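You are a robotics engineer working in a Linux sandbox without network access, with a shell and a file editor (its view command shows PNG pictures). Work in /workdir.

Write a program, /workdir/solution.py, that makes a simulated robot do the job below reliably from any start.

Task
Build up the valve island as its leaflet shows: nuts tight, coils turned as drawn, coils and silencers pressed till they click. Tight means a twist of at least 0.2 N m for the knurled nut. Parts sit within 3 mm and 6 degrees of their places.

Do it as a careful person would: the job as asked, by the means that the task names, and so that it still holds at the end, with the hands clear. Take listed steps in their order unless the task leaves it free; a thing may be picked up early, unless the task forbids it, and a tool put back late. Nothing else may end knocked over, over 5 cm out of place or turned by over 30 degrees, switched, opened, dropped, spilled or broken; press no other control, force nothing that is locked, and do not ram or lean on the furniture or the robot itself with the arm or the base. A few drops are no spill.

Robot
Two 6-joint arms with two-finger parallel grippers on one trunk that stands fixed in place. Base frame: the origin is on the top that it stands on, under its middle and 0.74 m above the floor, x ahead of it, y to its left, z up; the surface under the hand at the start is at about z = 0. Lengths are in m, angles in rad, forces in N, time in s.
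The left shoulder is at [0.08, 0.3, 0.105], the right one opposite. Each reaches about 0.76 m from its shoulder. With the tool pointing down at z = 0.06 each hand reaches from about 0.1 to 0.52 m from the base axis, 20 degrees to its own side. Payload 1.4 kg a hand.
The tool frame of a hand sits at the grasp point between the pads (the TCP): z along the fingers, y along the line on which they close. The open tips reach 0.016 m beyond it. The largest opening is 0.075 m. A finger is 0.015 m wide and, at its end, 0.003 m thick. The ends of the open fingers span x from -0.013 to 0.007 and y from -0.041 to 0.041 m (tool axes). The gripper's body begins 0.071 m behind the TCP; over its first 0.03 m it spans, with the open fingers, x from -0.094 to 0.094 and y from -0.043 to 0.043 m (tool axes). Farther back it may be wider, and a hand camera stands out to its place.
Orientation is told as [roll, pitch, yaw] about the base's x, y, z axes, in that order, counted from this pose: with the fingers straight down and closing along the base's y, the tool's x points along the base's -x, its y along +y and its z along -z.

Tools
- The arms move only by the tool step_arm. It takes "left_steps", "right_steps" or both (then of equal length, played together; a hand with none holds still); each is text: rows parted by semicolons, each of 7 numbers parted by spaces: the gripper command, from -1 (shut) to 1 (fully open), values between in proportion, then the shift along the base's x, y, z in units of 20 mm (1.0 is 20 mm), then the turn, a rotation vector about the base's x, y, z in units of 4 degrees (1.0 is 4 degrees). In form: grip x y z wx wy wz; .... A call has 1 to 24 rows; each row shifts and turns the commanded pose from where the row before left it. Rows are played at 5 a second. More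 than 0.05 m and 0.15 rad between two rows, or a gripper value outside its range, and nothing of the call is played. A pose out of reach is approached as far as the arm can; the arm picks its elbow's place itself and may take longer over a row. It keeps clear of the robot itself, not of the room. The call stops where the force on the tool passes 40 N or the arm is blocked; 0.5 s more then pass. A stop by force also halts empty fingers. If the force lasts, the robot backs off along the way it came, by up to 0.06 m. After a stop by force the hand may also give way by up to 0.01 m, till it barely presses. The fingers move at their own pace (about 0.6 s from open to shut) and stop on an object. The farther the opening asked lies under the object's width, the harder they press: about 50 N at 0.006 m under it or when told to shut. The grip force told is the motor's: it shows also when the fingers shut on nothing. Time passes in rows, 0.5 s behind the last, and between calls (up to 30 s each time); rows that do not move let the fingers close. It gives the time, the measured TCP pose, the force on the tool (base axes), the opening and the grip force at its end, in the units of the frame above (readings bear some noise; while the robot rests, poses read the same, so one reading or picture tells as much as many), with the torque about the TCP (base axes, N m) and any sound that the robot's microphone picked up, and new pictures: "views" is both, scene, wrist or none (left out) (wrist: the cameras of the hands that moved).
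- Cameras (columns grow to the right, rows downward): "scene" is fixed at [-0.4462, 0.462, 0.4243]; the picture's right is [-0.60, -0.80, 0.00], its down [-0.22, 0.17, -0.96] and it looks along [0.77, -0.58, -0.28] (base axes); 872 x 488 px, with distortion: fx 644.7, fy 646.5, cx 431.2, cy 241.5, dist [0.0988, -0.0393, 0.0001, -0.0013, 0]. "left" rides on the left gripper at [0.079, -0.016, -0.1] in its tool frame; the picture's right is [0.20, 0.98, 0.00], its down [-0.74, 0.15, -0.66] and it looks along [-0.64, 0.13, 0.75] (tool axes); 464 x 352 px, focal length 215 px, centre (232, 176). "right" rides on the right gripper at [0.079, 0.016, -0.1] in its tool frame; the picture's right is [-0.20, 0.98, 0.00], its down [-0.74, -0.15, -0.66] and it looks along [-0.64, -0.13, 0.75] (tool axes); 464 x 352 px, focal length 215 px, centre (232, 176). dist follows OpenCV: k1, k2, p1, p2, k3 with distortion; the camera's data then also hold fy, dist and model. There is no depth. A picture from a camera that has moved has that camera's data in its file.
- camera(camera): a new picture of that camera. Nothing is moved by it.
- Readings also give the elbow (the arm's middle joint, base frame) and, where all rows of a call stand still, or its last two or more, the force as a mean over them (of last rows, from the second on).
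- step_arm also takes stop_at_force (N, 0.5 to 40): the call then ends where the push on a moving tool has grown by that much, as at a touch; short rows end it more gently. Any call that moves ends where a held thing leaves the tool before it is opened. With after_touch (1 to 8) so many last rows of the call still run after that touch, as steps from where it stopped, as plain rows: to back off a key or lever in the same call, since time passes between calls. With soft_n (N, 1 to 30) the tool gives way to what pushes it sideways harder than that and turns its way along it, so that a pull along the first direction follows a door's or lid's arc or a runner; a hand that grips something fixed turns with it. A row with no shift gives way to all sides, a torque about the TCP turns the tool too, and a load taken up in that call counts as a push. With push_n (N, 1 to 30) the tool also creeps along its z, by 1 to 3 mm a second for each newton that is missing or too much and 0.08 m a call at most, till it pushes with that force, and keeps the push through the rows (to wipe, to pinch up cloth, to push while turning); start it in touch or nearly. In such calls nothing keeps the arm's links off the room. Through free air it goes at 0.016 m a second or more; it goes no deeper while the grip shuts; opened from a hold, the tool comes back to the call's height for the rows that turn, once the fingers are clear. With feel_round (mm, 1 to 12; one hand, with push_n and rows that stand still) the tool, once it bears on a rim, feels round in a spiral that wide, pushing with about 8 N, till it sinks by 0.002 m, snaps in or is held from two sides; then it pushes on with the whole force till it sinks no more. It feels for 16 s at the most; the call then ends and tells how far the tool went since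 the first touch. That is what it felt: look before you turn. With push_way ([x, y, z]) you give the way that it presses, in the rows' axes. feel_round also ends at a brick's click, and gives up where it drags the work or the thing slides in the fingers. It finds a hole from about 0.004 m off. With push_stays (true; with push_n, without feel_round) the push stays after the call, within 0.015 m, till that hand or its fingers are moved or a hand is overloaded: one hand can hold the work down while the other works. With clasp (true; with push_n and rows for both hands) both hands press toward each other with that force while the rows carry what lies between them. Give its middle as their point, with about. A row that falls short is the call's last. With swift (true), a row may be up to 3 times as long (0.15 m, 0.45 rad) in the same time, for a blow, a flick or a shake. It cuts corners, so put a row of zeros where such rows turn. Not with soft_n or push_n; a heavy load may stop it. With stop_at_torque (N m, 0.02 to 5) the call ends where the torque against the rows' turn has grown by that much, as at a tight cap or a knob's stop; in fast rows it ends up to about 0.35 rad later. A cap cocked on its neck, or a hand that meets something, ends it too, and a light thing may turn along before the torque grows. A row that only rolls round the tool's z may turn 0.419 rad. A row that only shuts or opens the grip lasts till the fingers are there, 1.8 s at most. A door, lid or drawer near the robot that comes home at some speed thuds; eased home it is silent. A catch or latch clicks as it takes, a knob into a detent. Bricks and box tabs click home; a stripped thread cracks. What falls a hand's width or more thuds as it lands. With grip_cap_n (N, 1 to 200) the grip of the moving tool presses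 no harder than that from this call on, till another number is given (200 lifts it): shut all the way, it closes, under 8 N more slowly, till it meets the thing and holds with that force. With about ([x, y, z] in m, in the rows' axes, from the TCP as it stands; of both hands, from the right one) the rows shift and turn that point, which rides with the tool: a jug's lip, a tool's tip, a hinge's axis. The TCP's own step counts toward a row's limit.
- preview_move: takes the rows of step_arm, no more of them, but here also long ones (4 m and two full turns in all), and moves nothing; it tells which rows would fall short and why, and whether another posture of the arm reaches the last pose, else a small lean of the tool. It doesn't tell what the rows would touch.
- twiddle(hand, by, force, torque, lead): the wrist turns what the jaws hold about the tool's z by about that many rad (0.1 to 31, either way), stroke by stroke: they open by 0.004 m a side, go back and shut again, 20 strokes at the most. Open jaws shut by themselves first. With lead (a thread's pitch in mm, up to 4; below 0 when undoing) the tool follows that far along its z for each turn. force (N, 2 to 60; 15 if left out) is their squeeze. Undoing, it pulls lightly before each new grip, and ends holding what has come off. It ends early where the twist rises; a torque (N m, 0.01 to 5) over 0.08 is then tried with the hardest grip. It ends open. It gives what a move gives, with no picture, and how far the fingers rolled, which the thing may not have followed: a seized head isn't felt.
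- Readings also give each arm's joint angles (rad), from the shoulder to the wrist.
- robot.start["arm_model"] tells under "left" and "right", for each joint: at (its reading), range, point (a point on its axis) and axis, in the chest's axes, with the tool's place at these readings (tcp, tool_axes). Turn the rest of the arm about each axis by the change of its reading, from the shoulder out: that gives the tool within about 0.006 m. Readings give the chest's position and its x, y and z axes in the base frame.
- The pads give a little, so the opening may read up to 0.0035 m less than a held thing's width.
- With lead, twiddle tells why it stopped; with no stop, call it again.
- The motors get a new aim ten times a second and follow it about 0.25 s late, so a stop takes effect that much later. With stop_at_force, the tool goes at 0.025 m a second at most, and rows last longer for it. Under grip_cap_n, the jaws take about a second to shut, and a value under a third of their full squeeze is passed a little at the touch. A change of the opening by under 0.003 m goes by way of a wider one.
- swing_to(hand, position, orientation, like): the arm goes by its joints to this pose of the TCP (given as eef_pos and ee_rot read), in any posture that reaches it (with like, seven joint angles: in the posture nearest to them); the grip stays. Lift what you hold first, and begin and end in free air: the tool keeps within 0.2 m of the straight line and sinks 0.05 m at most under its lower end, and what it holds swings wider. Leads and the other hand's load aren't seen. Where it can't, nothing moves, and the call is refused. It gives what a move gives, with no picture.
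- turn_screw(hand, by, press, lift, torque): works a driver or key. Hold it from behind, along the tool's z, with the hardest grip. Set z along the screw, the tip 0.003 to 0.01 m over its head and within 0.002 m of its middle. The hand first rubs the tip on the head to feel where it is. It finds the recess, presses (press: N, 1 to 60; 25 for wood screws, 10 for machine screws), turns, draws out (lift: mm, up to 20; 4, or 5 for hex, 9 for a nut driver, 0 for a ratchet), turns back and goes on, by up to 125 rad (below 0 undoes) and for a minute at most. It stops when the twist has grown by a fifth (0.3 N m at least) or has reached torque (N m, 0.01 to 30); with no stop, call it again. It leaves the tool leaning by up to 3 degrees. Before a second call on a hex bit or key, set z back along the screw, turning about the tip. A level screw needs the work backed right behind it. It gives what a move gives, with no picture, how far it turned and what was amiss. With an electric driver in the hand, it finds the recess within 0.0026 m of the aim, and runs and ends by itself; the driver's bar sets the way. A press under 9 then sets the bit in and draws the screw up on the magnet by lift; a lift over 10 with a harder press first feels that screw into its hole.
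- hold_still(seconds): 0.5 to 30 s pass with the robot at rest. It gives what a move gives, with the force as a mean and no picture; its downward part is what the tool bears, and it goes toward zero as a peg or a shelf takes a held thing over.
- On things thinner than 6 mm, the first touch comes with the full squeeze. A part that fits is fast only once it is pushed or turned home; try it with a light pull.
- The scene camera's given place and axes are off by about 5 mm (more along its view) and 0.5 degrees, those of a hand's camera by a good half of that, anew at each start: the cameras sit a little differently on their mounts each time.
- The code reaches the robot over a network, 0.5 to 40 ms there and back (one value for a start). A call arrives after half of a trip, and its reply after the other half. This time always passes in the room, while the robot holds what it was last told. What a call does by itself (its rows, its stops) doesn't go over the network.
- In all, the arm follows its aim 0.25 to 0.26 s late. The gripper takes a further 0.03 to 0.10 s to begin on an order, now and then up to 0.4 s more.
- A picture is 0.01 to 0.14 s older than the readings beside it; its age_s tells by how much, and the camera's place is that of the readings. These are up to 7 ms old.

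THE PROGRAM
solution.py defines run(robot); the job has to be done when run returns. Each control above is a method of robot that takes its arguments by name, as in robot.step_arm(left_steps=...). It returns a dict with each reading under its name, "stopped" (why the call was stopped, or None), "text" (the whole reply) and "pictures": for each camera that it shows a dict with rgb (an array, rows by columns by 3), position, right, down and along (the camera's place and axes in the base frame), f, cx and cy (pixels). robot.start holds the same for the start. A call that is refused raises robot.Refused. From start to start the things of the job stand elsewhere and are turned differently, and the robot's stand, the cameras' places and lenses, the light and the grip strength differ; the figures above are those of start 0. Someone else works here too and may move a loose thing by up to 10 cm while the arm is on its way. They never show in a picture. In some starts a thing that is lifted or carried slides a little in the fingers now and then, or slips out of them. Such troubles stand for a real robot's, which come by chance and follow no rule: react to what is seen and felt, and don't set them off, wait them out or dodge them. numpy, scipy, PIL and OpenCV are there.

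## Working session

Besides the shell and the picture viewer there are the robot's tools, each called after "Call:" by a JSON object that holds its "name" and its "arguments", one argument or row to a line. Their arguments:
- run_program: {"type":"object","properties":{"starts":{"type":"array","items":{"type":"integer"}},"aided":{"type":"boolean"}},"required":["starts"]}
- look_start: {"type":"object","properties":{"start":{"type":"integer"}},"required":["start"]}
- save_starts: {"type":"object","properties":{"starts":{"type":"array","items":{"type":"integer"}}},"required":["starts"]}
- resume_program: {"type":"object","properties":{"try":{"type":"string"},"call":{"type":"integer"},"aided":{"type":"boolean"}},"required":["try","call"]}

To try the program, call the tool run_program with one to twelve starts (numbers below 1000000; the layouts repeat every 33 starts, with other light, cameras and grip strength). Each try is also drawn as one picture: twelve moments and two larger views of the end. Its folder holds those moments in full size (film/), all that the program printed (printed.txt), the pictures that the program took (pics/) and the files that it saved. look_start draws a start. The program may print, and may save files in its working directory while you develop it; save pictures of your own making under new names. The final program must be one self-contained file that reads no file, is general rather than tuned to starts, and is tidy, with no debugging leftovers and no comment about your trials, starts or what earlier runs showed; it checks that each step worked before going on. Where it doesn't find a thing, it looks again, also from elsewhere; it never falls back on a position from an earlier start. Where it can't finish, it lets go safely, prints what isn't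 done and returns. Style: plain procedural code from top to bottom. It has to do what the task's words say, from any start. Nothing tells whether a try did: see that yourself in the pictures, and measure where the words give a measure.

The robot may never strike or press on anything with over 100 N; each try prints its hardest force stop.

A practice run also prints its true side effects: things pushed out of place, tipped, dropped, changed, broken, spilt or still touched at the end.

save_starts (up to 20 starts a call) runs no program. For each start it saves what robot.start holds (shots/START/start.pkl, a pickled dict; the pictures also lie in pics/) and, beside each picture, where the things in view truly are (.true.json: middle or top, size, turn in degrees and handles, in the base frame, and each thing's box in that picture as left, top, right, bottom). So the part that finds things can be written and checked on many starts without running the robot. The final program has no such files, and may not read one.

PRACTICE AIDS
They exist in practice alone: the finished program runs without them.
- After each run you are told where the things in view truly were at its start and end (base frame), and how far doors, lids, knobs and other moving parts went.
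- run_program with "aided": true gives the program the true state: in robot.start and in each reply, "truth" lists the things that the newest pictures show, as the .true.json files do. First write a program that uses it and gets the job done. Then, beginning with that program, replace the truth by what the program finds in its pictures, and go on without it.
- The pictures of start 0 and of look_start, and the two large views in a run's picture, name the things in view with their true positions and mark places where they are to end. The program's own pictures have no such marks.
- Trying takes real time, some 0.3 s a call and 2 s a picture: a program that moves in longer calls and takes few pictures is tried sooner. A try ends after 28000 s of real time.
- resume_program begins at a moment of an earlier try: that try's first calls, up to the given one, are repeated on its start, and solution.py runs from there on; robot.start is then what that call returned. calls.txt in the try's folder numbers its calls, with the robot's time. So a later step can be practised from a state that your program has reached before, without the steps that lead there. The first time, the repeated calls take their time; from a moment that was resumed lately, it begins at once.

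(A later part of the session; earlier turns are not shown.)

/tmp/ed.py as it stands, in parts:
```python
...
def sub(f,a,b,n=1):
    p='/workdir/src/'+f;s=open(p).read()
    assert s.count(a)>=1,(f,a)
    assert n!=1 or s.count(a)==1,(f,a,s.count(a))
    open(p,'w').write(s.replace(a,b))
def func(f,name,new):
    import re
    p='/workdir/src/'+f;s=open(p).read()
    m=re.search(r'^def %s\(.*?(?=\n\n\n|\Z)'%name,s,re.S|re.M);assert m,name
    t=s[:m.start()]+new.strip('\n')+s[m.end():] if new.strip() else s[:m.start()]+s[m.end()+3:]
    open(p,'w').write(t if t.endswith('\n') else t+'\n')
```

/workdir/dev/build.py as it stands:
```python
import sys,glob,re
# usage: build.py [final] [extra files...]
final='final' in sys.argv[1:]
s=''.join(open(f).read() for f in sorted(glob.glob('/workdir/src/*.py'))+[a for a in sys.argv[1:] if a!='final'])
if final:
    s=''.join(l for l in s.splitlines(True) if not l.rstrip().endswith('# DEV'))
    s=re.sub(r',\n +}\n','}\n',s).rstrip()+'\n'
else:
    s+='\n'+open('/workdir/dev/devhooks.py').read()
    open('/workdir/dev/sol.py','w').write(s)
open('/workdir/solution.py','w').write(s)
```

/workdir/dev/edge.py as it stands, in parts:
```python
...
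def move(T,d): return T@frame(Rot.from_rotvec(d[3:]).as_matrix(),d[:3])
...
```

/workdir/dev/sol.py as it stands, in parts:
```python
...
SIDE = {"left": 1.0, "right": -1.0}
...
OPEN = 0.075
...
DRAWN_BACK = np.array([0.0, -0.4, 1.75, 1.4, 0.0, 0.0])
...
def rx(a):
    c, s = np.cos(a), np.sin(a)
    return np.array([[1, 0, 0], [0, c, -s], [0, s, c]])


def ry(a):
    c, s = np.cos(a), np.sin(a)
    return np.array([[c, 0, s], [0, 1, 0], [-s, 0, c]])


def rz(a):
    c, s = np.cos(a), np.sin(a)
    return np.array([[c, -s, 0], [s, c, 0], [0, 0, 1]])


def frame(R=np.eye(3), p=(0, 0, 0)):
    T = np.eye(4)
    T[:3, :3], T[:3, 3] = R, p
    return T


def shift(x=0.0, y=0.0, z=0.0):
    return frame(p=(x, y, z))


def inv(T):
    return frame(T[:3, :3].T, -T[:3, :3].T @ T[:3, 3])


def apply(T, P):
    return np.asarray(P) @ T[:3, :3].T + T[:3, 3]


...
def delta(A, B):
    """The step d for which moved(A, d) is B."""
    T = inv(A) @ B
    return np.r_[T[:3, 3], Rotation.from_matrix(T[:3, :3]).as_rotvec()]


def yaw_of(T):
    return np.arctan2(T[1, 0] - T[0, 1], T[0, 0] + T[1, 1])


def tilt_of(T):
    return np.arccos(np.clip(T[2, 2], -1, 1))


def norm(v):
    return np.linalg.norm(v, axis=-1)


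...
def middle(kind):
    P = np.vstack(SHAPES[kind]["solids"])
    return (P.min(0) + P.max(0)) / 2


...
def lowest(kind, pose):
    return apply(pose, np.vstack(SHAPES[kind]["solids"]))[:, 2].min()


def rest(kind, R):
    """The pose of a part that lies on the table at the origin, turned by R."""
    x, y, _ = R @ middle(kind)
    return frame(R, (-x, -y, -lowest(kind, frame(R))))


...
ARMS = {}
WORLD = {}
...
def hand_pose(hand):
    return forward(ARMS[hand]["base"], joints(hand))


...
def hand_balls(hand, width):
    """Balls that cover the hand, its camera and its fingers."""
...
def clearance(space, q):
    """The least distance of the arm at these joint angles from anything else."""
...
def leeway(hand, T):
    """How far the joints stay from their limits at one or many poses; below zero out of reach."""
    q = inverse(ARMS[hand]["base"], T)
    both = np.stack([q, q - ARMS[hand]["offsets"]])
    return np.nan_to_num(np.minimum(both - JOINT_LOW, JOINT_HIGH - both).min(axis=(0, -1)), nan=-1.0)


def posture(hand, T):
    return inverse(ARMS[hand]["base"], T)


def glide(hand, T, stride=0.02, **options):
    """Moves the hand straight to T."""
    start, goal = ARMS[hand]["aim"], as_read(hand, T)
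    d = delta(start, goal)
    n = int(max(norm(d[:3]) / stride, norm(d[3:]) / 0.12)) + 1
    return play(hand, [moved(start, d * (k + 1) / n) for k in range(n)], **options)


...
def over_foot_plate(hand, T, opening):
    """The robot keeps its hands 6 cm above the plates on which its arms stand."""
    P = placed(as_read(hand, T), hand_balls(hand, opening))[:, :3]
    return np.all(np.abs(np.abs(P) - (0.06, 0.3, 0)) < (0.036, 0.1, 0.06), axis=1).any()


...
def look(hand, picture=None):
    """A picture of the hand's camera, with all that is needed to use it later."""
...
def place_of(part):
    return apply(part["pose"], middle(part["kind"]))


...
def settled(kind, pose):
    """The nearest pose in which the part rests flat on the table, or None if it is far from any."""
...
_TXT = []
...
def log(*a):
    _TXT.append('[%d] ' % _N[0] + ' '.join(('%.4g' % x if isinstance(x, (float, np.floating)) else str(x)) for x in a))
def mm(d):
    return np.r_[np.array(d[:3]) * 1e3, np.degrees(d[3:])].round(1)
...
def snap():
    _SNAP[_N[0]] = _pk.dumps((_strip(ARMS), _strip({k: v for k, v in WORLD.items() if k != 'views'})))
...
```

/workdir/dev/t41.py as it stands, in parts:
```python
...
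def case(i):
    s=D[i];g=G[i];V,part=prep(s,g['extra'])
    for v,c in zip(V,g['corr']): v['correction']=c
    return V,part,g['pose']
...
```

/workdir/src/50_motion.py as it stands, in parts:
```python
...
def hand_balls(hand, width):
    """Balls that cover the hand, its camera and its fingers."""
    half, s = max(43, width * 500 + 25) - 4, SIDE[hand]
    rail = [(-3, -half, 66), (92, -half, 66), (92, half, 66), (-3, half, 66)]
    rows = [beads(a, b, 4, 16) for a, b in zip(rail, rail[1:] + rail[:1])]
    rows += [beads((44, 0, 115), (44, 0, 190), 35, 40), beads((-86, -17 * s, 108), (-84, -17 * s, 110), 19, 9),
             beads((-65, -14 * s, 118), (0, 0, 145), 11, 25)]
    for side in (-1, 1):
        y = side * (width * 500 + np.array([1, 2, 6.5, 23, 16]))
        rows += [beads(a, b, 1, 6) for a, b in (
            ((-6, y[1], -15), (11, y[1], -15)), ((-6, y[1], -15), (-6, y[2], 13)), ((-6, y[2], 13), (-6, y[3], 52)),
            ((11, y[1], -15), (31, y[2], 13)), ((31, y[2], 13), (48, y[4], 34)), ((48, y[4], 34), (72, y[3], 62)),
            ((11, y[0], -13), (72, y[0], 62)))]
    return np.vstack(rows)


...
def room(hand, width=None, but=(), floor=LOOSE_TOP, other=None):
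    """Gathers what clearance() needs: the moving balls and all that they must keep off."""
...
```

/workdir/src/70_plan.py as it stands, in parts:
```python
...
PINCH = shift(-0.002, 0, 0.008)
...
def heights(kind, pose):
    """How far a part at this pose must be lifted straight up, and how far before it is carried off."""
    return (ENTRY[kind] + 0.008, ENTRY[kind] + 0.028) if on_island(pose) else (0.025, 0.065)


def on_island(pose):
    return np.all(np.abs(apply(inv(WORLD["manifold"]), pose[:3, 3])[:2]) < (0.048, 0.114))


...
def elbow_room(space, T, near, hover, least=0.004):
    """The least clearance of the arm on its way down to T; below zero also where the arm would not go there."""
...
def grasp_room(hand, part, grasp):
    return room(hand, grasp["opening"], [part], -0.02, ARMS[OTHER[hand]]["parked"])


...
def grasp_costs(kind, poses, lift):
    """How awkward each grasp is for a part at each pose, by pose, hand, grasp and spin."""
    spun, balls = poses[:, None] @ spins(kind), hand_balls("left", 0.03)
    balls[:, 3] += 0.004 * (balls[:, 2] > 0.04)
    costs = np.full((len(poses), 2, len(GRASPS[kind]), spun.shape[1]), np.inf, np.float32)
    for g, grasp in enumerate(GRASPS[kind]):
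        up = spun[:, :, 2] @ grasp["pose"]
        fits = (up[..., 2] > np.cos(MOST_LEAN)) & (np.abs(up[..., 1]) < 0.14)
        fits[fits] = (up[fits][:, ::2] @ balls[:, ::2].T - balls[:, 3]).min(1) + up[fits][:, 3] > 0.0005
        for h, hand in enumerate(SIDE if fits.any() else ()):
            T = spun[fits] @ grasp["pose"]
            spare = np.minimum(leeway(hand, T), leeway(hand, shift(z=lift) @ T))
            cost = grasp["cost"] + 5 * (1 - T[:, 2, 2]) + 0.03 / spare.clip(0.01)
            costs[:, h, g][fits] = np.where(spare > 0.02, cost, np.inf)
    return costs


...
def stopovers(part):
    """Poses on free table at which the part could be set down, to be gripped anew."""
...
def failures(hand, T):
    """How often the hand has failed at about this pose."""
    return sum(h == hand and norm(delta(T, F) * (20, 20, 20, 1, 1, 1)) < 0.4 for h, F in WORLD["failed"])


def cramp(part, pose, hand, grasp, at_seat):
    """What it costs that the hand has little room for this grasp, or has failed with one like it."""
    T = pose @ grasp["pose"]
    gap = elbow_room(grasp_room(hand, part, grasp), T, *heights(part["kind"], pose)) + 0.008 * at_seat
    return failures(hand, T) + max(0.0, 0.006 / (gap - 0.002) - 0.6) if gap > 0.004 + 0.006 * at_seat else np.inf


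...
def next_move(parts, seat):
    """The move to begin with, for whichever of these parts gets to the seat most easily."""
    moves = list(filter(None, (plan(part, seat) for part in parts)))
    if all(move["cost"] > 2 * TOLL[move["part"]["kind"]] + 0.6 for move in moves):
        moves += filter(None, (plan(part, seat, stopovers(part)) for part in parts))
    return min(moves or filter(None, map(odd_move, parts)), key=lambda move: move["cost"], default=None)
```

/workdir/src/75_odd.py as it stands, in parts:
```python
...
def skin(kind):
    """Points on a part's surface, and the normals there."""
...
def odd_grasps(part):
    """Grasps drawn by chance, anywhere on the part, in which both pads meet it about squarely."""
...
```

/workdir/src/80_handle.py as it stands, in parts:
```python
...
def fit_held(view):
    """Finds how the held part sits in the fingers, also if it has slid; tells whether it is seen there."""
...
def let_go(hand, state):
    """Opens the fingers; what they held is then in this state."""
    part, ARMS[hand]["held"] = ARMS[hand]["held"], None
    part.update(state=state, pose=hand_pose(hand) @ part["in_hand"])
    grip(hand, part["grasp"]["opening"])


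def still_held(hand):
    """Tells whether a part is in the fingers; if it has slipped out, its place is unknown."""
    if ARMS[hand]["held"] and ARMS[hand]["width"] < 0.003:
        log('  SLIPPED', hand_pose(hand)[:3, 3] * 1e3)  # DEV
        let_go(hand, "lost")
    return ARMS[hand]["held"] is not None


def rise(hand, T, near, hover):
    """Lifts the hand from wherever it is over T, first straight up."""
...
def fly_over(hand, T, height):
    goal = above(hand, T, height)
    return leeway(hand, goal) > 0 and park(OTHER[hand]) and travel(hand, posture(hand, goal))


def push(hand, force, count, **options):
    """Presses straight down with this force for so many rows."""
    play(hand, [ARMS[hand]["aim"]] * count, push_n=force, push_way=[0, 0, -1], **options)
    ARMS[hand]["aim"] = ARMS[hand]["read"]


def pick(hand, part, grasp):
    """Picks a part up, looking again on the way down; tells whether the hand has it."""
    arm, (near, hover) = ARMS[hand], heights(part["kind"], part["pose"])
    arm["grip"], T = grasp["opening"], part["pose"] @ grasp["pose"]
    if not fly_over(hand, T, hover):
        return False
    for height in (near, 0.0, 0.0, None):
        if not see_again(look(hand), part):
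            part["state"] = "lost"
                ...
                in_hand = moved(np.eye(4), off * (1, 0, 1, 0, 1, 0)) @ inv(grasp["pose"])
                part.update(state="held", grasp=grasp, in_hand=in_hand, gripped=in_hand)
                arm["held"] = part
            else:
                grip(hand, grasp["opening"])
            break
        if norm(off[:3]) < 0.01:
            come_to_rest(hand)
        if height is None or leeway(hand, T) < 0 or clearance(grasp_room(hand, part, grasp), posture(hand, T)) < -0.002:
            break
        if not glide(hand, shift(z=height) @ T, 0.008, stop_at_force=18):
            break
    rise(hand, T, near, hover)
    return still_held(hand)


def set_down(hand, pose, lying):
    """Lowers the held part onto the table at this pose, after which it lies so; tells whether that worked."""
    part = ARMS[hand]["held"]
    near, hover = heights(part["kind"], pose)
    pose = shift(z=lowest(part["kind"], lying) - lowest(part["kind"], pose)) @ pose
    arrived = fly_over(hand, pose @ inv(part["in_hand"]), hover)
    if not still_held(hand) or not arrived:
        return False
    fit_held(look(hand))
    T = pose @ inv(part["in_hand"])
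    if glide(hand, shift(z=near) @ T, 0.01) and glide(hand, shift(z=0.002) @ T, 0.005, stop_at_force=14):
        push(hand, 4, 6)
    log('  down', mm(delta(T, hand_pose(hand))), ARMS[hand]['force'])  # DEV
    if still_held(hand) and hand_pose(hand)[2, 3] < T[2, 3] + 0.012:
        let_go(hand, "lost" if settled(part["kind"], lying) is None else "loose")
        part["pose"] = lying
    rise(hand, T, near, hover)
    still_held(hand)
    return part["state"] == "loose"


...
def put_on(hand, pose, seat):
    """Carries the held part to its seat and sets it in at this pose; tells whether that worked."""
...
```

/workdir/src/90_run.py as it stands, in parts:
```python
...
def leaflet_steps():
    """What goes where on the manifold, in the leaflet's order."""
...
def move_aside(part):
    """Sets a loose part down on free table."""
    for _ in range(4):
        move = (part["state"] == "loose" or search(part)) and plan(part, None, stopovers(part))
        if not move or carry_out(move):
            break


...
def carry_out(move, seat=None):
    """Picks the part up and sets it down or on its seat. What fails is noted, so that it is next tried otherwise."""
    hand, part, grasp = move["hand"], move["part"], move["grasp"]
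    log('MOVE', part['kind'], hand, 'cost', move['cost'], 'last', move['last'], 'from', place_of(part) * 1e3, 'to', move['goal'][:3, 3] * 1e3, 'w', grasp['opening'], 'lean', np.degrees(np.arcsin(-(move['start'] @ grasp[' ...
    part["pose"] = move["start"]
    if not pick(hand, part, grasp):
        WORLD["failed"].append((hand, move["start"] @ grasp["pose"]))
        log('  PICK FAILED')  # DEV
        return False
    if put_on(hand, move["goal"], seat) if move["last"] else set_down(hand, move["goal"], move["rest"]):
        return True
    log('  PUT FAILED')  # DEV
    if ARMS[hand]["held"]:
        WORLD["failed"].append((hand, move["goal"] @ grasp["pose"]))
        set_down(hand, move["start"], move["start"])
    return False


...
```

```bash
cd /workdir; cat > /tmp/e.py <<'EOF'
from ed import *
sub('70_plan.py','hand_balls("left", 0.03)\n','hand_balls("left", 0.03).copy()\n')
func('80_handle.py','set_down','''def set_down(hand, pose, lying):
    """Lowers the held part at this pose till it touches, and lets go. It should then lie so; tells whether it does."""
    part = ARMS[hand]["held"]
    near, hover = heights(part["kind"], pose)
    pose = shift(z=lowest(part["kind"], lying) - lowest(part["kind"], pose)) @ pose
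    T = pose @ inv(part["in_hand"])
    arrived = fly_over(hand, T, hover)
    if not still_held(hand) or not arrived:
        return False
    sure = fit_held(look(hand)) and has_room(hand, part, part["grasp"], pose @ inv(part["in_hand"]))
    T = pose @ inv(part["in_hand"]) if sure else T
    if glide(hand, shift(z=0.002) @ T, 0.005, stop_at_force=14):
        push(hand, 4, 6)
    log('  down', sure, mm(delta(T, hand_pose(hand))), ARMS[hand]['force'])  # DEV
    if still_held(hand):
        sure = sure and hand_pose(hand)[2, 3] < T[2, 3] + 0.01 and settled(part["kind"], lying) is not None
        let_go(hand, "loose" if sure else "lost")
        part["pose"] = lying
    rise(hand, T, near, hover)
    return part["state"] == "loose"''')
sub('80_handle.py','''    if glide(hand, shift(z=0.002) @ T, 0.005, stop_at_force=14):
''','''    if all(glide(hand, shift(z=height) @ T, 0.005, stop_at_force=14) for height in (near, 0.002)):
''')
sub('80_handle.py','''def pick(hand''','''def has_room(hand, part, grasp, T):
    return leeway(hand, T) > 0 and clearance(dict(grasp_room(hand, part, grasp), floor=-0.004), posture(hand, T)) > -0.002


def pick(hand''')
sub('80_handle.py','''if height is None or leeway(hand, T) < 0 or clearance(grasp_room(hand, part, grasp), posture(hand, T)) < -0.002:''','''if height is None or not has_room(hand, part, grasp, T):''')
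func('90_run.py','carry_out','''def put_back(hand, start):
    """Frees the hand of a part that can't be put where it should: where it came from, else on any free table."""
    part = ARMS[hand]["held"]
    for pose in ([] if on_island(start) else [start]) + open_places(hand, dict(part, pose=start), part["grasp"])[:3]:
        if still_held(hand):
            set_down(hand, pose, pose)
    if still_held(hand):
        glide(hand, shift(z=-hand_pose(hand)[2, 3]) @ hand_pose(hand), 0.005, stop_at_force=14)
        let_go(hand, "lost")
        rise(hand, hand_pose(hand), 0.025, 0.065)


def carry_out(move, seat=None):
    """Picks the part up and sets it down or on its seat. What fails is noted, so that it is next tried otherwise."""
    hand, part, grasp = move["hand"], move["part"], move["grasp"]
    log('MOVE', part['kind'], hand, 'cost', move['cost'], 'last', move['last'], 'from', place_of(part) * 1e3, 'to', move['goal'][:3, 3] * 1e3, 'w', grasp['opening'], 'lean', np.degrees(np.arcsin(-(move['start'] @ grasp['pose'])[2, 0]))); snap()  # DEV
    part["pose"] = move["start"]
    if not pick(hand, part, grasp):
        WORLD["failed"].append((hand, move["start"] @ grasp["pose"]))
        log('  PICK FAILED')  # DEV
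        return False
    if put_on(hand, move["goal"], seat) if move["last"] else set_down(hand, move["goal"], move["rest"]):
        return True
    log('  PUT FAILED')  # DEV
    if ARMS[hand]["held"]:
        WORLD["failed"].append((hand, move["goal"] @ grasp["pose"]))
        put_back(hand, move["start"])
    return False''')
func('75_odd.py','odd_move','''def open_places(hand, part, grasp):
    """Poses on free table at which a part so gripped can be set down, tilted as it is; the roomiest first."""
    space, lying, rated = grasp_room(hand, part, grasp), rest(part["kind"], part["pose"][:3, :3]), []
    for stopover in stopovers(part)[:300]:
        pose = frame(rz(yaw_of(stopover)), stopover[:3, 3] * (1, 1, 0)) @ lying
        T = pose @ grasp["pose"]
        spare = min(0.2 * leeway(hand, np.array([T, shift(z=0.04) @ T])).min(), pose[0, 3] - 0.16)
        if spare > 0.01:
            rated.append((min(spare, clearance(dict(space, floor=-1), posture(hand, T))), pose))
    return [pose for spare, pose in sorted(rated, key=lambda place: -place[0]) if spare > 0.01]


def odd_move(part):
    """A move that takes a part to free table by any grasp for which there is room, however it then comes to lie."""
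    start, options = part["pose"], []
    for hand, grasp in itertools.product(SIDE, odd_grasps(part)):
        T = start @ grasp["pose"]
        if leeway(hand, T) > 0.02 and not over_foot_plate(hand, T, grasp["opening"]):
            gap = clearance(dict(grasp_room(hand, part, grasp), floor=-0.001), posture(hand, T))
            if gap > 0.001:
                options.append((grasp["cost"] + 2 * failures(hand, T) + 0.004 / gap, hand, grasp))
    log('  odd options', len(options))  # DEV
    for cost, hand, grasp in sorted(options, key=lambda option: option[0])[:400]:
        if elbow_room(grasp_room(hand, part, grasp), start @ grasp["pose"], *heights(part["kind"], start), 0.0) > 0:
            for goal in open_places(hand, part, grasp):
                return {"part": part, "hand": hand, "grasp": grasp, "start": start, "goal": goal, "rest": goal,
                        "last": False, "cost": cost}
    return None''')
EOF
cd dev; PYTHONPATH=. python3 /tmp/e.py; cd ..; grep -n "hand_balls(" src/*.py | cut -c1-150; cat dev/ev.sh; cat > dev/t44.py <<'EOF'
from t41 import *
sol.berth=lambda *a:1.0
for i in G:
    V,part,true=case(i);kind=part['kind'];part.update(state='loose',pose=true);t0=time.time()
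    for h in SIDE: ARMS[h].setdefault('parked',DRAWN_BACK+(SIDE[h]*.8,0,0,0,0,0));ARMS[h]['held']=None
    step=next(s for s in leaflet_steps() if not any(p['state']=='placed' and np.allclose(p['seat'],s['seat'],atol=.002) for p in WORLD['parts']) and s['kind']==kind)
    sol._TXT.clear();m=next_move([part],step['seat'])
    print(i,kind,(apply(inv(WORLD['manifold']),place_of(part))*1e3).round(),round(np.degrees(tilt_of(true))),sol._TXT,m and (m['hand'],round(float(m['cost']),2),m['last'],'w %.0f open %.0f tilt %.0f'%(m['grasp']['width']*1e3,m['grasp']['opening']*1e3,np.degrees(tilt_of(m['start']@m['grasp']['pose'])))),'t%.0f'%(time.time()-t0),flush=True)
EOF
python3 dev/build.py; cd dev; OMP_NUM_THREADS=1 timeout 500 python3 t44.py
```

```text
src/50_motion.py:34:def hand_balls(hand, width):
src/50_motion.py:69:    return np.vstack([*arm_balls(hand, frames), placed(frames[3], WRIST), placed(frames[6], hand_balls(hand, OPEN))])
src/50_motion.py:98:    tool = hand_balls(hand, max(arm["width"], arm["grip"]) if width is None else width)
src/50_motion.py:228:    P = placed(as_read(hand, T), hand_balls(hand, opening))[:, :3]
src/70_plan.py:18:    balls = placed(grasp["pose"], np.vstack([hand_balls(hand, width) for hand in SIDE
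src/70_plan.py:80:    spun, balls = poses[:, None] @ spins(kind), hand_balls("left", 0.03).copy()
#!/bin/bash
# events of runs
for r in "$@"; do echo "== $r"; grep -E "FAILED|STALL|CHECK False|SLI|FELT|NO ROUTE|<step_arm>|Error|real s|FOUND|LOST|NOTE" $r/log.txt | grep -v "heard': 'snap'}" | grep -v 'torque grew' | awk '/FOUND/{n++; if(n<=12 && (c==""||c==$1)){c=$1; next}} {print}' | cut -c1-170 | tail -${N:-14}; done
0 nut [14. 25. 13.] 86 ['[0]   odd options 0'] None t24
1 nut [-41.  28.  13.] 88 ['[0]   odd options 1'] ('left', 3.86, False, 'w 24 open 36 tilt 47') t30
2 nut [-33. -62.  36.] 2 [] ('right', 3.33, np.True_, 'w 26 open 44 tilt 14') t2
6 silencer [-7. 86. 22.] 1 [] ('right', 4.3, np.True_, 'w 16 open 34 tilt 1') t0
8 nut [13. 27. 31.] 44 [] ('left', 13.44, np.False_, 'w 26 open 36 tilt 47') t6
9 nut [-14.   0.  44.] 0 [] ('left', 2.68, np.True_, 'w 26 open 44 tilt 7') t1
10 coil [26. 25. 37.] 24 ['[0]   odd options 331'] ('right', 1.51, False, 'w 47 open 63 tilt 24') t8
12 coil [ 58. -37.  18.] 80 ['[0]   odd options 529'] ('right', 1.48, False, 'w 30 open 45 tilt 4') t9
15 nut [33. 27. 13.] 87 ['[0]   odd options 0'] None t15
16 nut [-7. 29. 13.] 86 ['[0]   odd options 0'] None t14
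17 nut [ -6. -74.  12.] 90 ['[0]   odd options 66'] ('left', 1.8, False, 'w 26 open 39 tilt 2') t20
22 nut [-14.  50.  44.] 2 [] ('right', 2.64, np.True_, 'w 26 open 44 tilt 2') t0
24 coil [ 74. -21.   9.] 10 ['[0]   odd options 550'] ('right', 1.38, False, 'w 29 open 45 tilt 13') t8
25 coil [36.  1. 42.] 0 [] ('right', 2.46, np.True_, 'w 28 open 46 tilt 7') t0
26 silencer [ 2. 75. 23.] 3 [] ('right', 6.84, np.True_, 'w 16 open 28 tilt 3') t4
27 silencer [  34. -100.   10.] 100 [] ('right', 17.62, np.False_, 'w 16 open 28 tilt 6') t1
28 nut [ 8. 22. 32.] 44 ['[0]   odd options 67'] ('left', 2.05, False, 'w 25 open 42 tilt 27') t13
32 coil [  8. -52.  51.] 85 [] ('right', 9.04, np.False_, 'w 28 open 46 tilt 32') t1
33 nut [-2. 26. 38.] 116 ['[0]   odd options 389'] ('right', 2.26, False, 'w 18 open 33 tilt 10') t13
34 nut [-37. -21.  12.] 88 ['[0]   odd options 0'] None t26
35 nut [-14. -50.  43.] 0 [] ('right', 2.31, np.True_, 'w 26 open 44 tilt 0') t0
37 coil [ 39. -24.  41.] 0 [] ('right', 7.0, np.False_, 'w 46 open 64 tilt 7') t1
39 silencer [-0. 83. 23.] 1 [] ('right', 4.49, np.True_, 'w 16 open 34 tilt 1') t1
```

```bash
cd /workdir; cat > /tmp/e.py <<'EOF'
from ed import *
sub('50_motion.py','''            ((-6, y[1], -15), (11, y[1], -15)), ((-6''','''            ((-6, y[1], -15), (8, y[1], -15)), ((-6''')
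sub('50_motion.py','((11, y[1], -15), (31','((8, y[1], -15), (31')
sub('50_motion.py','((11, y[0], -13)','((9, y[0], -13)')
func('75_odd.py','odd_grasps','''def odd_grasp(part, points, normals, genes):
    """The grasp at a point with a yaw, lean, roll and gape; None unless both pads meet the part about squarely."""
    (yaw, lean, roll), gape = genes[3:6], max(genes[6], 0.005)
    pose = inv(part["pose"]) @ frame(rz(yaw) @ ry(lean) @ rx(roll), genes[:3]) @ PINCH
    (x, y, z), facing = apply(inv(pose), points).T, normals @ pose[:3, 1]
    inside = np.min([x + 0.005, z + 0.015, 0.015 + 0.64 * z - 0.77 * x], axis=0)
    low, high = y.min(where=inside > 0, initial=1), y.max(where=inside > 0, initial=-1)
    facing *= (inside > 0.002) & (z < 0.005)
    square = min((-facing * (y < low + 0.002)).max(), (facing * (y > high - 0.002)).max())
    opening = 0.003 * np.ceil((high - low + gape) / 0.003)
    if square < 0.7 or opening > OPEN:
        return None
    lever = norm(apply(PINCH @ inv(pose), middle(part["kind"]))[::2])
    return {"pose": pose @ shift(y=(low + high) / 2), "width": high - low, "slack": 0.4 * (high - low),
            "opening": opening, "cost": 15 * (1 - square) + 40 * lever + lean ** 2 + roll ** 2 + 0.008 / gape}


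def odd_grasps(hand, part):
    """Breeds grasps of any sort that are firm and for which the hand has room. Gives them with their costs."""
    chance, (points, normals), rated = WORLD["chance"], skin(part["kind"]), []
    space = dict(grasp_room(hand, part, {"opening": OPEN}), floor=-0.002)
    brood = np.c_[apply(part["pose"], chance.choice(points, 6000)),
                  chance.uniform((-np.pi, -1.05, -0.6, 0.005), (np.pi, 0.8, 0.6, 0.016), (6000, 4))]
    for stray in (2.0, 1.5, 1.0, 0.7, 0.0):
        for genes in brood:
            grasp = odd_grasp(part, points, normals, genes)
            T = part["pose"] @ grasp["pose"] if grasp else None
            if grasp and leeway(hand, T) > 0.03 and not over_foot_plate(hand, T, grasp["opening"]):
                gap = clearance(dict(space, tool=hand_balls(hand, grasp["opening"])), posture(hand, T))
                rated.append((grasp["cost"] + 2 * failures(hand, T) + 2.5 * np.exp(-gap / 0.002), hand, grasp, genes))
        rated.sort(key=lambda option: option[0])
        parents = [genes for *_, genes in rated[:60] for _ in range(20)]
        brood = chance.normal(np.reshape(parents, (-1, 7)), stray * np.array([1, 1, 1, 70, 70, 70, 1]) / 1000)
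    return [option[:3] for option in rated if option[0] < 12]''')
func('75_odd.py','odd_move','''def odd_move(part):
    """A move that takes a part to free table by any grasp for which there is room, however it then comes to lie."""
    start, refused = part["pose"], []
    options = sorted(odd_grasps("left", part) + odd_grasps("right", part), key=lambda option: option[0])
    log('  odd options', len(options))  # DEV
    for cost, hand, grasp in options:
        T = start @ grasp["pose"]
        if len(refused) < 150 and not failures(hand, T, refused):
            if elbow_room(grasp_room(hand, part, grasp), T, *heights(part["kind"], start), -0.002) > -0.002:
                for goal in open_places(hand, part, grasp):
                    return {"part": part, "hand": hand, "grasp": grasp, "start": start, "goal": goal, "rest": goal,
                            "last": False, "cost": cost}
            refused.append((hand, T))
    return None''')
func('70_plan.py','failures','''def failures(hand, T, failed):
    """How many of the failed attempts were made by this hand at about this pose."""
    return sum(h == hand and np.linalg.norm((T - F) * (0.7, 0.7, 0.7, 20)) < 0.4 for h, F in failed)''')
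sub('70_plan.py','failures(hand, T) + max','failures(hand, T, WORLD["failed"]) + max')
sub('75_odd.py','''                rated.append((grasp["cost"] + 2 * failures(hand, T) + 2.5 * np.exp(-gap / 0.002), hand, grasp, genes))''','''                cost = grasp["cost"] + failures(hand, T, WORLD["failed"]) + 2.5 * np.exp(-gap / 0.002)
                rated.append((cost, hand, grasp, genes))''')
sub('80_handle.py','''        if not glide(hand, shift(z=height) @ T, 0.008, stop_at_force=18):
            break
''','''        if not glide(hand, shift(z=height) @ T, 0.008, stop_at_force=18) and hand_pose(hand)[2, 3] > T[2, 3] + 0.008:
            break
''')
sub('80_handle.py','floor=-0.004), posture(hand, T)) > -0.002','floor=-0.002), posture(hand, T)) > -0.004')
EOF
cd dev; PYTHONPATH=. python3 /tmp/e.py; cd ..; python3 dev/build.py; cd dev; sed -i "s/'t%.0f'%(time.time()-t0),flush/m and 'gap %.1f z %.0f'%(1e3*clearance(grasp_room(m['hand'],part,m['grasp']),posture(m['hand'],m['start']@m['grasp']['pose'])),1e3*((m['start']@m['grasp']['pose']@inv(PINCH))[2,3]-place_of(part)[2])),'t%.0f'%(time.time()-t0),flush/" t44.py; OMP_NUM_THREADS=1 timeout 570 python3 t44.py | grep odd
```

```text
0 nut [14. 25. 13.] 86 ['[0]   odd options 3875'] ('left', 3.6, False, 'w 25 open 51 tilt 40') gap 0.4 z 9 t30
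1 nut [-41.  28.  13.] 88 ['[0]   odd options 7682'] ('right', 1.92, False, 'w 26 open 45 tilt 33') gap 2.3 z 6 t32
10 coil [26. 25. 37.] 24 ['[0]   odd options 7862'] ('left', 0.87, False, 'w 47 open 69 tilt 25') gap 5.6 z 2 t16
12 coil [ 58. -37.  18.] 80 ['[0]   odd options 7999'] ('right', 0.89, False, 'w 30 open 51 tilt 3') gap 5.4 z -1 t15
15 nut [33. 27. 13.] 87 ['[0]   odd options 3630'] ('left', 3.76, False, 'w 25 open 39 tilt 25') gap 1.5 z 11 t21
16 nut [-7. 29. 13.] 86 ['[0]   odd options 1703'] ('left', 4.91, False, 'w 24 open 39 tilt 22') gap 0.3 z 13 t22
17 nut [ -6. -74.  12.] 90 ['[0]   odd options 8073'] ('left', 0.84, False, 'w 26 open 45 tilt 4') gap 6.1 z 4 t29
24 coil [ 74. -21.   9.] 10 ['[0]   odd options 8121'] ('right', 0.54, False, 'w 29 open 48 tilt 11') gap 8.7 z -0 t16
28 nut [ 8. 22. 32.] 44 ['[0]   odd options 8737'] ('right', 1.09, False, 'w 25 open 48 tilt 24') gap 5.9 z 10 t21
33 nut [-2. 26. 38.] 116 ['[0]   odd options 9255'] ('right', 1.32, False, 'w 17 open 36 tilt 24') gap 5.4 z 10 t21
34 nut [-37. -21.  12.] 88 ['[0]   odd options 7080'] ('left', 1.85, False, 'w 26 open 48 tilt 34') gap 2.5 z 6 t31
```

```bash
cd /workdir; sed -i 's/max(genes\[6\], 0.005)/genes[6].clip(0.005, 0.02)/' src/75_odd.py; echo '_DROP.update(left=3, chance=0.4, island=1.0)' > /tmp/d.py; python3 dev/build.py dev/inject.py /tmp/d.py
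```

```text
(no output)
```

Call:
{"name": "run_program", "arguments": {
  "starts": [0,1,2,3,5,6],
  "aided": true
}}

```text
start 0: the program ran to its end; ended at 2214 s after 998 calls; force stops 1, the hardest at 40 N; side effects: none; picture: runs/027_start0/film.png
truly, at the start (base frame, m): blue valve middle [0.151, 0.209, 0.026], turned -176.0 degrees; yellow valve middle [0.127, 0.015, 0.026], turned -170.0 degrees; red valve middle [0.148, -0.151, 0.026], turned 141.0 degrees; knurled nut middle [0.05, -0.14, 0.008], turned -123.0 degrees; solenoid coil middle [0.168, -0.523, 0.013], turned 94.0 degrees; knurled nut middle [0.398, -0.192, 0.008], turned -149.0 degrees; solenoid coil middle [0.405, -0.108, 0.013], turned 16.0 degrees; knurled nut middle [0.229, -0.416, 0.008], turned -19.0 degrees; solenoid coil middle [0.413, -0.322, 0.013], turned -164.0 degrees; silencer middle [0.411, 0.075, 0.022], turned -7.0 degrees; silencer middle [0.353, -0.072, 0.022], turned 30.0 degrees; silencer stand middle [0.365, 0.105, 0.009], turned -90.0 degrees; leaflet middle [0.599, -0.16, 0.133], turned -81.0 degrees; notebook middle [0.64, 0.35, 0.007], turned -82.0 degrees
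truly, at the end (base frame, m): blue valve middle [0.29, -0.07, 0.058], turned -89.0 degrees; yellow valve middle [0.29, -0.12, 0.058], turned -90.0 degrees; red valve middle [0.29, -0.17, 0.058], turned -90.0 degrees; knurled nut middle [0.276, -0.12, 0.068], turned 111.0 degrees; solenoid coil middle [0.321, -0.177, 0.073], turned -158.0 degrees; knurled nut middle [0.276, -0.17, 0.068], turned -162.0 degrees; solenoid coil middle [0.321, -0.127, 0.074], turned -161.0 degrees; knurled nut middle [0.276, -0.07, 0.068], turned 116.0 degrees; solenoid coil middle [0.325, -0.074, 0.074], turned -126.0 degrees; silencer middle [0.29, -0.026, 0.043], turned -177.0 degrees; silencer stand middle [0.365, 0.105, 0.009], turned -90.0 degrees; leaflet middle [0.599, -0.16, 0.133], turned -81.0 degrees
Not done: right silencer

start 1: the program ran to its end; ended at 1840 s after 983 calls; force stops 0; side effects: none; picture: runs/027_start1/film.png
truly, at the start (base frame, m): yellow valve middle [0.266, 0.568, 0.026], turned 150.0 degrees; red valve middle [0.419, 0.245, 0.026], turned 163.0 degrees; knurled nut middle [0.387, 0.097, 0.008], turned 16.0 degrees; solenoid coil middle [0.169, -0.004, 0.013], turned -46.0 degrees; knurled nut middle [0.187, 0.233, 0.008], turned -105.0 degrees; solenoid coil middle [0.365, -0.003, 0.013], turned 61.0 degrees; knurled nut middle [0.091, 0.0, 0.008], turned -102.0 degrees; solenoid coil middle [0.175, -0.223, 0.013], turned 133.0 degrees; silencer middle [0.178, 0.432, 0.022], turned 28.0 degrees; silencer middle [0.427, 0.423, 0.022], turned 113.0 degrees; silencer stand middle [0.365, 0.405, 0.009], turned -90.0 degrees; leaflet middle [0.578, 0.142, 0.133], turned -89.0 degrees; notebook middle [0.64, 0.65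, 0.007], turned -82.0 degrees
truly, at the end (base frame, m): blue valve middle [0.29, 0.229, 0.058], turned -91.0 degrees; yellow valve middle [0.29, 0.181, 0.058], turned -89.0 degrees; red valve middle [0.29, 0.13, 0.058], turned -90.0 degrees; knurled nut middle [0.276, 0.18, 0.068], turned -46.0 degrees; solenoid coil middle [0.326, 0.229, 0.073], turned -90.0 degrees; knurled nut middle [0.276, 0.23, 0.068], turned -9.0 degrees; solenoid coil middle [0.326, 0.182, 0.073], turned -90.0 degrees; knurled nut middle [0.276, 0.13, 0.068], turned 127.0 degrees; solenoid coil middle [0.326, 0.13, 0.073], turned -90.0 degrees; silencer middle [0.29, 0.274, 0.043], turned 37.0 degrees; silencer middle [0.29, 0.086, 0.043], turned -147.0 degrees; leaflet middle [0.578, 0.142, 0.133], turned -89.0 degrees
The valve island is built.

start 2: the program ran to its end; ended at 1455 s after 792 calls; force stops 0; side effects: none; picture: runs/027_start2/film.png
truly, at the start (base frame, m): blue valve middle [0.176, 0.43, 0.026], turned -139.0 degrees; yellow valve middle [0.428, 0.243, 0.026], turned -141.0 degrees; red valve middle [0.15, 0.553, 0.026], turned 33.0 degrees; knurled nut middle [0.289, 0.002, 0.008], turned 24.0 degrees; solenoid coil middle [0.216, 0.06, 0.013], turned -158.0 degrees; knurled nut middle [0.194, 0.239, 0.008], turned 10.0 degrees; solenoid coil middle [0.381, -0.016, 0.013], turned -70.0 degrees; knurled nut middle [0.194, 0.166, 0.008], turned 90.0 degrees; silencer middle [0.191, 0.352, 0.022], turned -76.0 degrees; silencer middle [0.407, 0.152, 0.022], turned -31.0 degrees; leaflet middle [0.605, 0.195, 0.133], turned -84.0 degrees; silencer stand middle [0.365, 0.505, 0.009], turned -90.0 degrees
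truly, at the end (base frame, m): blue valve middle [0.29, 0.33, 0.058], turned -90.0 degrees; yellow valve middle [0.29, 0.28, 0.058], turned -90.0 degrees; red valve middle [0.29, 0.23, 0.058], turned -90.0 degrees; knurled nut middle [0.276, 0.28, 0.068], turned -48.0 degrees; solenoid coil middle [0.326, 0.33, 0.073], turned -90.0 degrees; knurled nut middle [0.276, 0.23, 0.068], turned 139.0 degrees; solenoid coil middle [0.326, 0.23, 0.073], turned -90.0 degrees; knurled nut middle [0.276, 0.33, 0.068], turned 131.0 degrees; solenoid coil middle [0.326, 0.28, 0.073], turned -90.0 degrees; silencer middle [0.29, 0.374, 0.043], turned -45.0 degrees; silencer middle [0.29, 0.186, 0.043], turned 139.0 degrees; silencer stand middle [0.365, 0.505, 0.009], turned -90.0 degrees; leaflet middle [0.605, 0.195, 0.133], turned -84.0 degrees
The valve island is built.

start 3: the program ran to its end; ended at 1567 s after 778 calls; force stops 0; side effects: none; picture: runs/027_start3/film.png
truly, at the start (base frame, m): blue valve middle [0.178, 0.486, 0.026], turned -120.0 degrees; yellow valve middle [0.362, 0.498, 0.026], turned -78.0 degrees; red valve middle [0.158, 0.169, 0.026], turned 55.0 degrees; knurled nut middle [0.359, -0.222, 0.008], turned -151.0 degrees; solenoid coil middle [0.395, 0.301, 0.013], turned -162.0 degrees; solenoid coil middle [0.113, -0.136, 0.013], turned 70.0 degrees; solenoid coil middle [0.209, -0.117, 0.013], turned -168.0 degrees; silencer middle [0.279, 0.425, 0.022], turned 102.0 degrees; silencer middle [0.401, 0.243, 0.022], turned -159.0 degrees; silencer stand middle [0.365, 0.405, 0.009], turned -90.0 degrees; leaflet middle [0.574, 0.245, 0.133], turned -82.0 degrees; notebook middle [0.64, 0.65, 0.007], turned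 -82.0 degrees
truly, at the end (base frame, m): yellow valve middle [0.29, 0.18, 0.058], turned -90.0 degrees; red valve middle [0.29, 0.13, 0.058], turned -90.0 degrees; knurled nut middle [0.276, 0.13, 0.068], turned -160.0 degrees; knurled nut middle [0.276, 0.18, 0.068], turned -111.0 degrees; solenoid coil middle [0.326, 0.18, 0.073], turned -90.0 degrees; solenoid coil middle [0.326, 0.13, 0.073], turned -90.0 degrees; silencer middle [0.29, 0.086, 0.043], turned -30.0 degrees; leaflet middle [0.574, 0.245, 0.133], turned -82.0 degrees
The valve island is built.

start 5: the program ran to its end; ended at 1280 s after 649 calls; force stops 0; side effects: none; picture: runs/027_start5/film.png
truly, at the start (base frame, m): blue valve middle [0.299, 0.205, 0.026], turned -109.0 degrees; red valve middle [0.122, 0.089, 0.026], turned -61.0 degrees; knurled nut middle [0.187, -0.223, 0.008], turned 78.0 degrees; solenoid coil middle [0.24, -0.353, 0.013], turned -173.0 degrees; knurled nut middle [0.442, -0.287, 0.008], turned 107.0 degrees; solenoid coil middle [0.126, -0.11, 0.013], turned 13.0 degrees; knurled nut middle [0.353, -0.324, 0.008], turned 153.0 degrees; solenoid coil middle [0.269, -0.521, 0.013], turned 30.0 degrees; silencer middle [0.371, -0.031, 0.022], turned -173.0 degrees; silencer middle [0.186, -0.129, 0.022], turned -21.0 degrees; silencer stand middle [0.365, 0.105, 0.009], turned -90.0 degrees; notebook middle [0.64, 0.35, 0.007], turned -82.0 degrees; leaflet middle [0.604, -0.053, 0.133], turned -92.0 degrees
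truly, at the end (base frame, m): blue valve middle [0.29, -0.069, 0.058], turned -89.0 degrees; yellow valve middle [0.29, -0.12, 0.058], turned -90.0 degrees; red valve middle [0.29, -0.17, 0.058], turned -90.0 degrees; knurled nut middle [0.276, -0.12, 0.068], turned 49.0 degrees; solenoid coil middle [0.326, -0.12, 0.073], turned -90.0 degrees; knurled nut middle [0.276, -0.17, 0.068], turned -34.0 degrees; solenoid coil middle [0.326, -0.069, 0.073], turned -91.0 degrees; knurled nut middle [0.276, -0.07, 0.068], turned -166.0 degrees; solenoid coil middle [0.326, -0.17, 0.073], turned -90.0 degrees; silencer middle [0.29, -0.214, 0.043], turned 147.0 degrees; silencer middle [0.29, -0.026, 0.043], turned 50.0 degrees; silencer stand middle [0.365, 0.105, 0.009], turned -90.0 degrees; leaflet middle [0.604, -0.053, 0.133], turned -92.0 degrees; notebook middle [0.64, 0.35, 0.007], turned -82.0 degrees
The valve island is built.

start 6: the program ran to its end; ended at 1998 s after 1072 calls; force stops 0; side effects: none; picture: runs/027_start6/film.png
truly, at the start (base frame, m): blue valve middle [0.557, 0.264, 0.026], turned 59.0 degrees; yellow valve middle [0.694, 0.212, 0.026], turned 63.0 degrees; red valve middle [0.385, 0.187, 0.026], turned -92.0 degrees; knurled nut middle [0.272, -0.036, 0.008], turned 67.0 degrees; solenoid coil middle [0.115, -0.009, 0.013], turned -41.0 degrees; knurled nut middle [0.473, 0.197, 0.008], turned -52.0 degrees; solenoid coil middle [0.26, 0.111, 0.013], turned -21.0 degrees; knurled nut middle [0.302, 0.176, 0.008], turned 160.0 degrees; solenoid coil middle [0.241, 0.041, 0.013], turned 142.0 degrees; silencer middle [0.574, -0.034, 0.022], turned -147.0 degrees; silencer middle [0.514, -0.066, 0.022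], turned 125.0 degrees; leaflet middle [0.645, -0.267, 0.076], turned 168.0 degrees; silencer stand middle [0.655, -0.015, 0.009], turned 180.0 degrees
truly, at the end (base frame, m): blue valve middle [0.48, 0.06, 0.058], turned 180.0 degrees; yellow valve middle [0.43, 0.06, 0.058], turned 180.0 degrees; red valve middle [0.38, 0.06, 0.058], turned 180.0 degrees; knurled nut middle [0.43, 0.074, 0.068], turned 66.0 degrees; solenoid coil middle [0.48, 0.024, 0.073], turned 179.0 degrees; knurled nut middle [0.38, 0.074, 0.068], turned -83.0 degrees; solenoid coil middle [0.43, 0.024, 0.073], turned 179.0 degrees; knurled nut middle [0.48, 0.074, 0.068], turned 129.0 degrees; solenoid coil middle [0.38, 0.024, 0.073], turned -180.0 degrees; silencer middle [0.524, 0.06, 0.043], turned 124.0 degrees; silencer middle [0.336, 0.06, 0.043], turned 176.0 degrees; leaflet middle [0.647, -0.273, 0.076], turned 169.0 degrees
The valve island is built.
```

```bash
cd /workdir; N=32 dev/ev.sh runs/027_start0 runs/027_start6; N=14 dev/ev.sh runs/027_start[1235] | grep -v "PUT FAILED\|SLID" | cut -c1-130
```

```text
== runs/027_start0
[233] FOUND yellow valve [ 336.54 -468.15   14.43] tilt 89.89 3.267 0.9877
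[620]   NOTE INJECTED coil end 1 0
[620]   SLIPPED [ 317.86 -120.95  137.05]
[621]   PUT FAILED
[625] FOUND grey coil [ 464.63 -152.57   12.7 ] tilt 0.07633 3.852 0.9694
[715]   SLID
[733]    <step_arm> {'heard': 'pop'}
[734]    <step_arm> {'stopped': 'stopped in row 3 (right hand): the force on the tool passed its limit at 40 N (the readings are from after the stop); the commanded pose 
[735]    <step_arm> {'heard': 'pop, pop'}
[736]   PUT FAILED
[738]   SLID
[769] FOUND by hunt silencer [509.43 -18.24  52.  ] tilt 43.01 0.6089
[782]   PICK FAILED
[794]   PICK FAILED
[806]   PICK FAILED
[818]   PICK FAILED
[830]   PICK FAILED
[842]   PICK FAILED
[854]   PICK FAILED
[865]   PICK FAILED
[875]   PICK FAILED
[887]   PICK FAILED
[899]   PICK FAILED
[913]   PICK FAILED
[926]   PICK FAILED
[936]   PICK FAILED
[949]   PICK FAILED
[959]   PICK FAILED
[970]   PICK FAILED
[983]   PICK FAILED
[996]   PICK FAILED
[998] real s 2359 cpu 693.7
== runs/027_start6
[123]   NOTE INJECTED valve end 4 0
[123]   SLIPPED [462.1   97.01 129.66]
[124]   PUT FAILED
[149] FOUND by hunt valve [382.96 142.56  30.55] tilt 92.4 0.6334
[193]   NOTE INJECTED valve end 1 0
[193]   SLIPPED [169.24  57.09 120.71]
[194]   PUT FAILED
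[221] FOUND by hunt valve [260.7   62.28   3.75] tilt 178 0.5572
[231]   PICK FAILED
[242]   PICK FAILED
[248]    <step_arm> {'stopped': "stopped in row 4 (left hand): the force on the tool changed by as much as was asked; the commanded pose now lies on the row's line, as fa
[250]   PICK FAILED
[261]   PICK FAILED
[283]   PUT FAILED
[287] FOUND blue valve [ 299.84 -219.06   12.62] tilt 90.1 2.416 0.872
[371]   SLID
[405]   PICK FAILED
[409] FOUND red valve [376.08 204.53  24.16] tilt 0.1401 6.085 0.9121
[569]   PICK FAILED
[574] FOUND grey nut [274.5  -36.07   7.96] tilt 0.01829 4.528 0.8571
[580]    <step_arm> {'stopped': "stopped in row 3 (left hand): the force on the tool changed by as much as was asked; the commanded pose now lies on the row's line, as fa
[582]   PICK FAILED
[761]   PICK FAILED
[765] FOUND grey coil [285.83   3.56  13.16] tilt 0.1611 5.939 0.9224
[934]   PICK FAILED
[1021]   SLID
[1045]   SLID
[1053]   SLID
[1056]    <step_arm> {'stopped': "stopped in row 7 (right hand): the force on the tool changed by as much as was asked; the commanded pose now lies on the row's line, as 
[1057]   STALL [-0.8 -0.2 10.   0.4 -2.3 -0.2] [-0.37  0.09  0.75]
[1062]   SLID
[1072] real s 2346 cpu 598.9
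== runs/027_start1
[151]    <step_arm> {'heard': 'thud'}
[151]   NOTE INJECTED valve end 4 0
[151]   SLIPPED [224.49 -58.98 140.77]
[158] FOUND blue valve [179.82 -26.36  24.42] tilt 0.2765 2.536 0.9418
[278]   NOTE INJECTED valve end 3 0
[278]   SLIPPED [274.81 134.23 136.56]
[304] FOUND by hunt valve [301.82 159.07  53.97] tilt 133.2 0.8014
[314]   PICK FAILED
[341] FOUND by hunt valve [305.55 143.41  45.85] tilt 89.83 0.8619
[788]   PICK FAILED
[794] FOUND grey coil [150.4    9.99  13.02] tilt 0.05995 8.568 0.98
[983] real s 2484 cpu 871.5
== runs/027_start2
[132]   SLIPPED [278.04 279.03 125.78]
[139] FOUND yellow valve [386.01 205.46  14.11] tilt 89.87 4.914 0.5924
[170]   PICK FAILED
[175] FOUND yellow valve [177.38   4.84  22.48] tilt 0.2004 5.462 0.908
[191]   NOTE INJECTED valve end 4 0
[191]   SLIPPED [280.56 252.68 120.96]
[216] FOUND by hunt valve [284.38 262.98  45.89] tilt 90.41 0.8769
[243]   NOTE INJECTED valve end 1 0
[243]   SLIPPED [204.6  -80.53  95.43]
[253] FOUND yellow valve [203.64 -36.46   9.79] tilt 90.1 2.676 0.6994
[792] real s 1738 cpu 370.1
== runs/027_start3
[113]   NOTE INJECTED valve end 1 0
[113]   SLIPPED [278.97 228.08 124.84]
[139] FOUND by hunt valve [290.39 267.06  34.05] tilt 179.7 0.8821
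[162] FOUND blue valve [221.63 -17.82  24.23] tilt 0.134 6.647 0.9653
[372]   NOTE INJECTED nut end 2 0
[372]   SLIPPED [274.56 179.36 117.36]
[398] FOUND by hunt nut [274.79 156.66  63.23] tilt 39.73 0.7959
[465] FOUND grey nut [317.7  -55.82   7.34] tilt 0.03035 4.31 0.9067
[778] real s 1826 cpu 411.6
== runs/027_start5
[514]   NOTE INJECTED coil end 3 0
[514]   SLIPPED [ 257.54 -474.71   94.34]
[519] FOUND grey coil [ 264.58 -481.53   12.8 ] tilt 0.03695 6.312 0.8957
[536]    <step_arm> {'stopped': "stopped in row 6 (right hand): the force on the tool changed by as much as was asked; the command
[537]   STALL [-0.7  0.4 21.2  0.2  0.1 -0. ] [-1.18  0.21  1.82]
[538]   NOTE INJECTED coil seat 0 0
[539]   SLIPPED [ 318.16 -171.93  117.15]
[567] FOUND by hunt coil [ 329.37 -171.95   73.83] tilt 0.135 0.7919
[649] real s 1429 cpu 353.2
```

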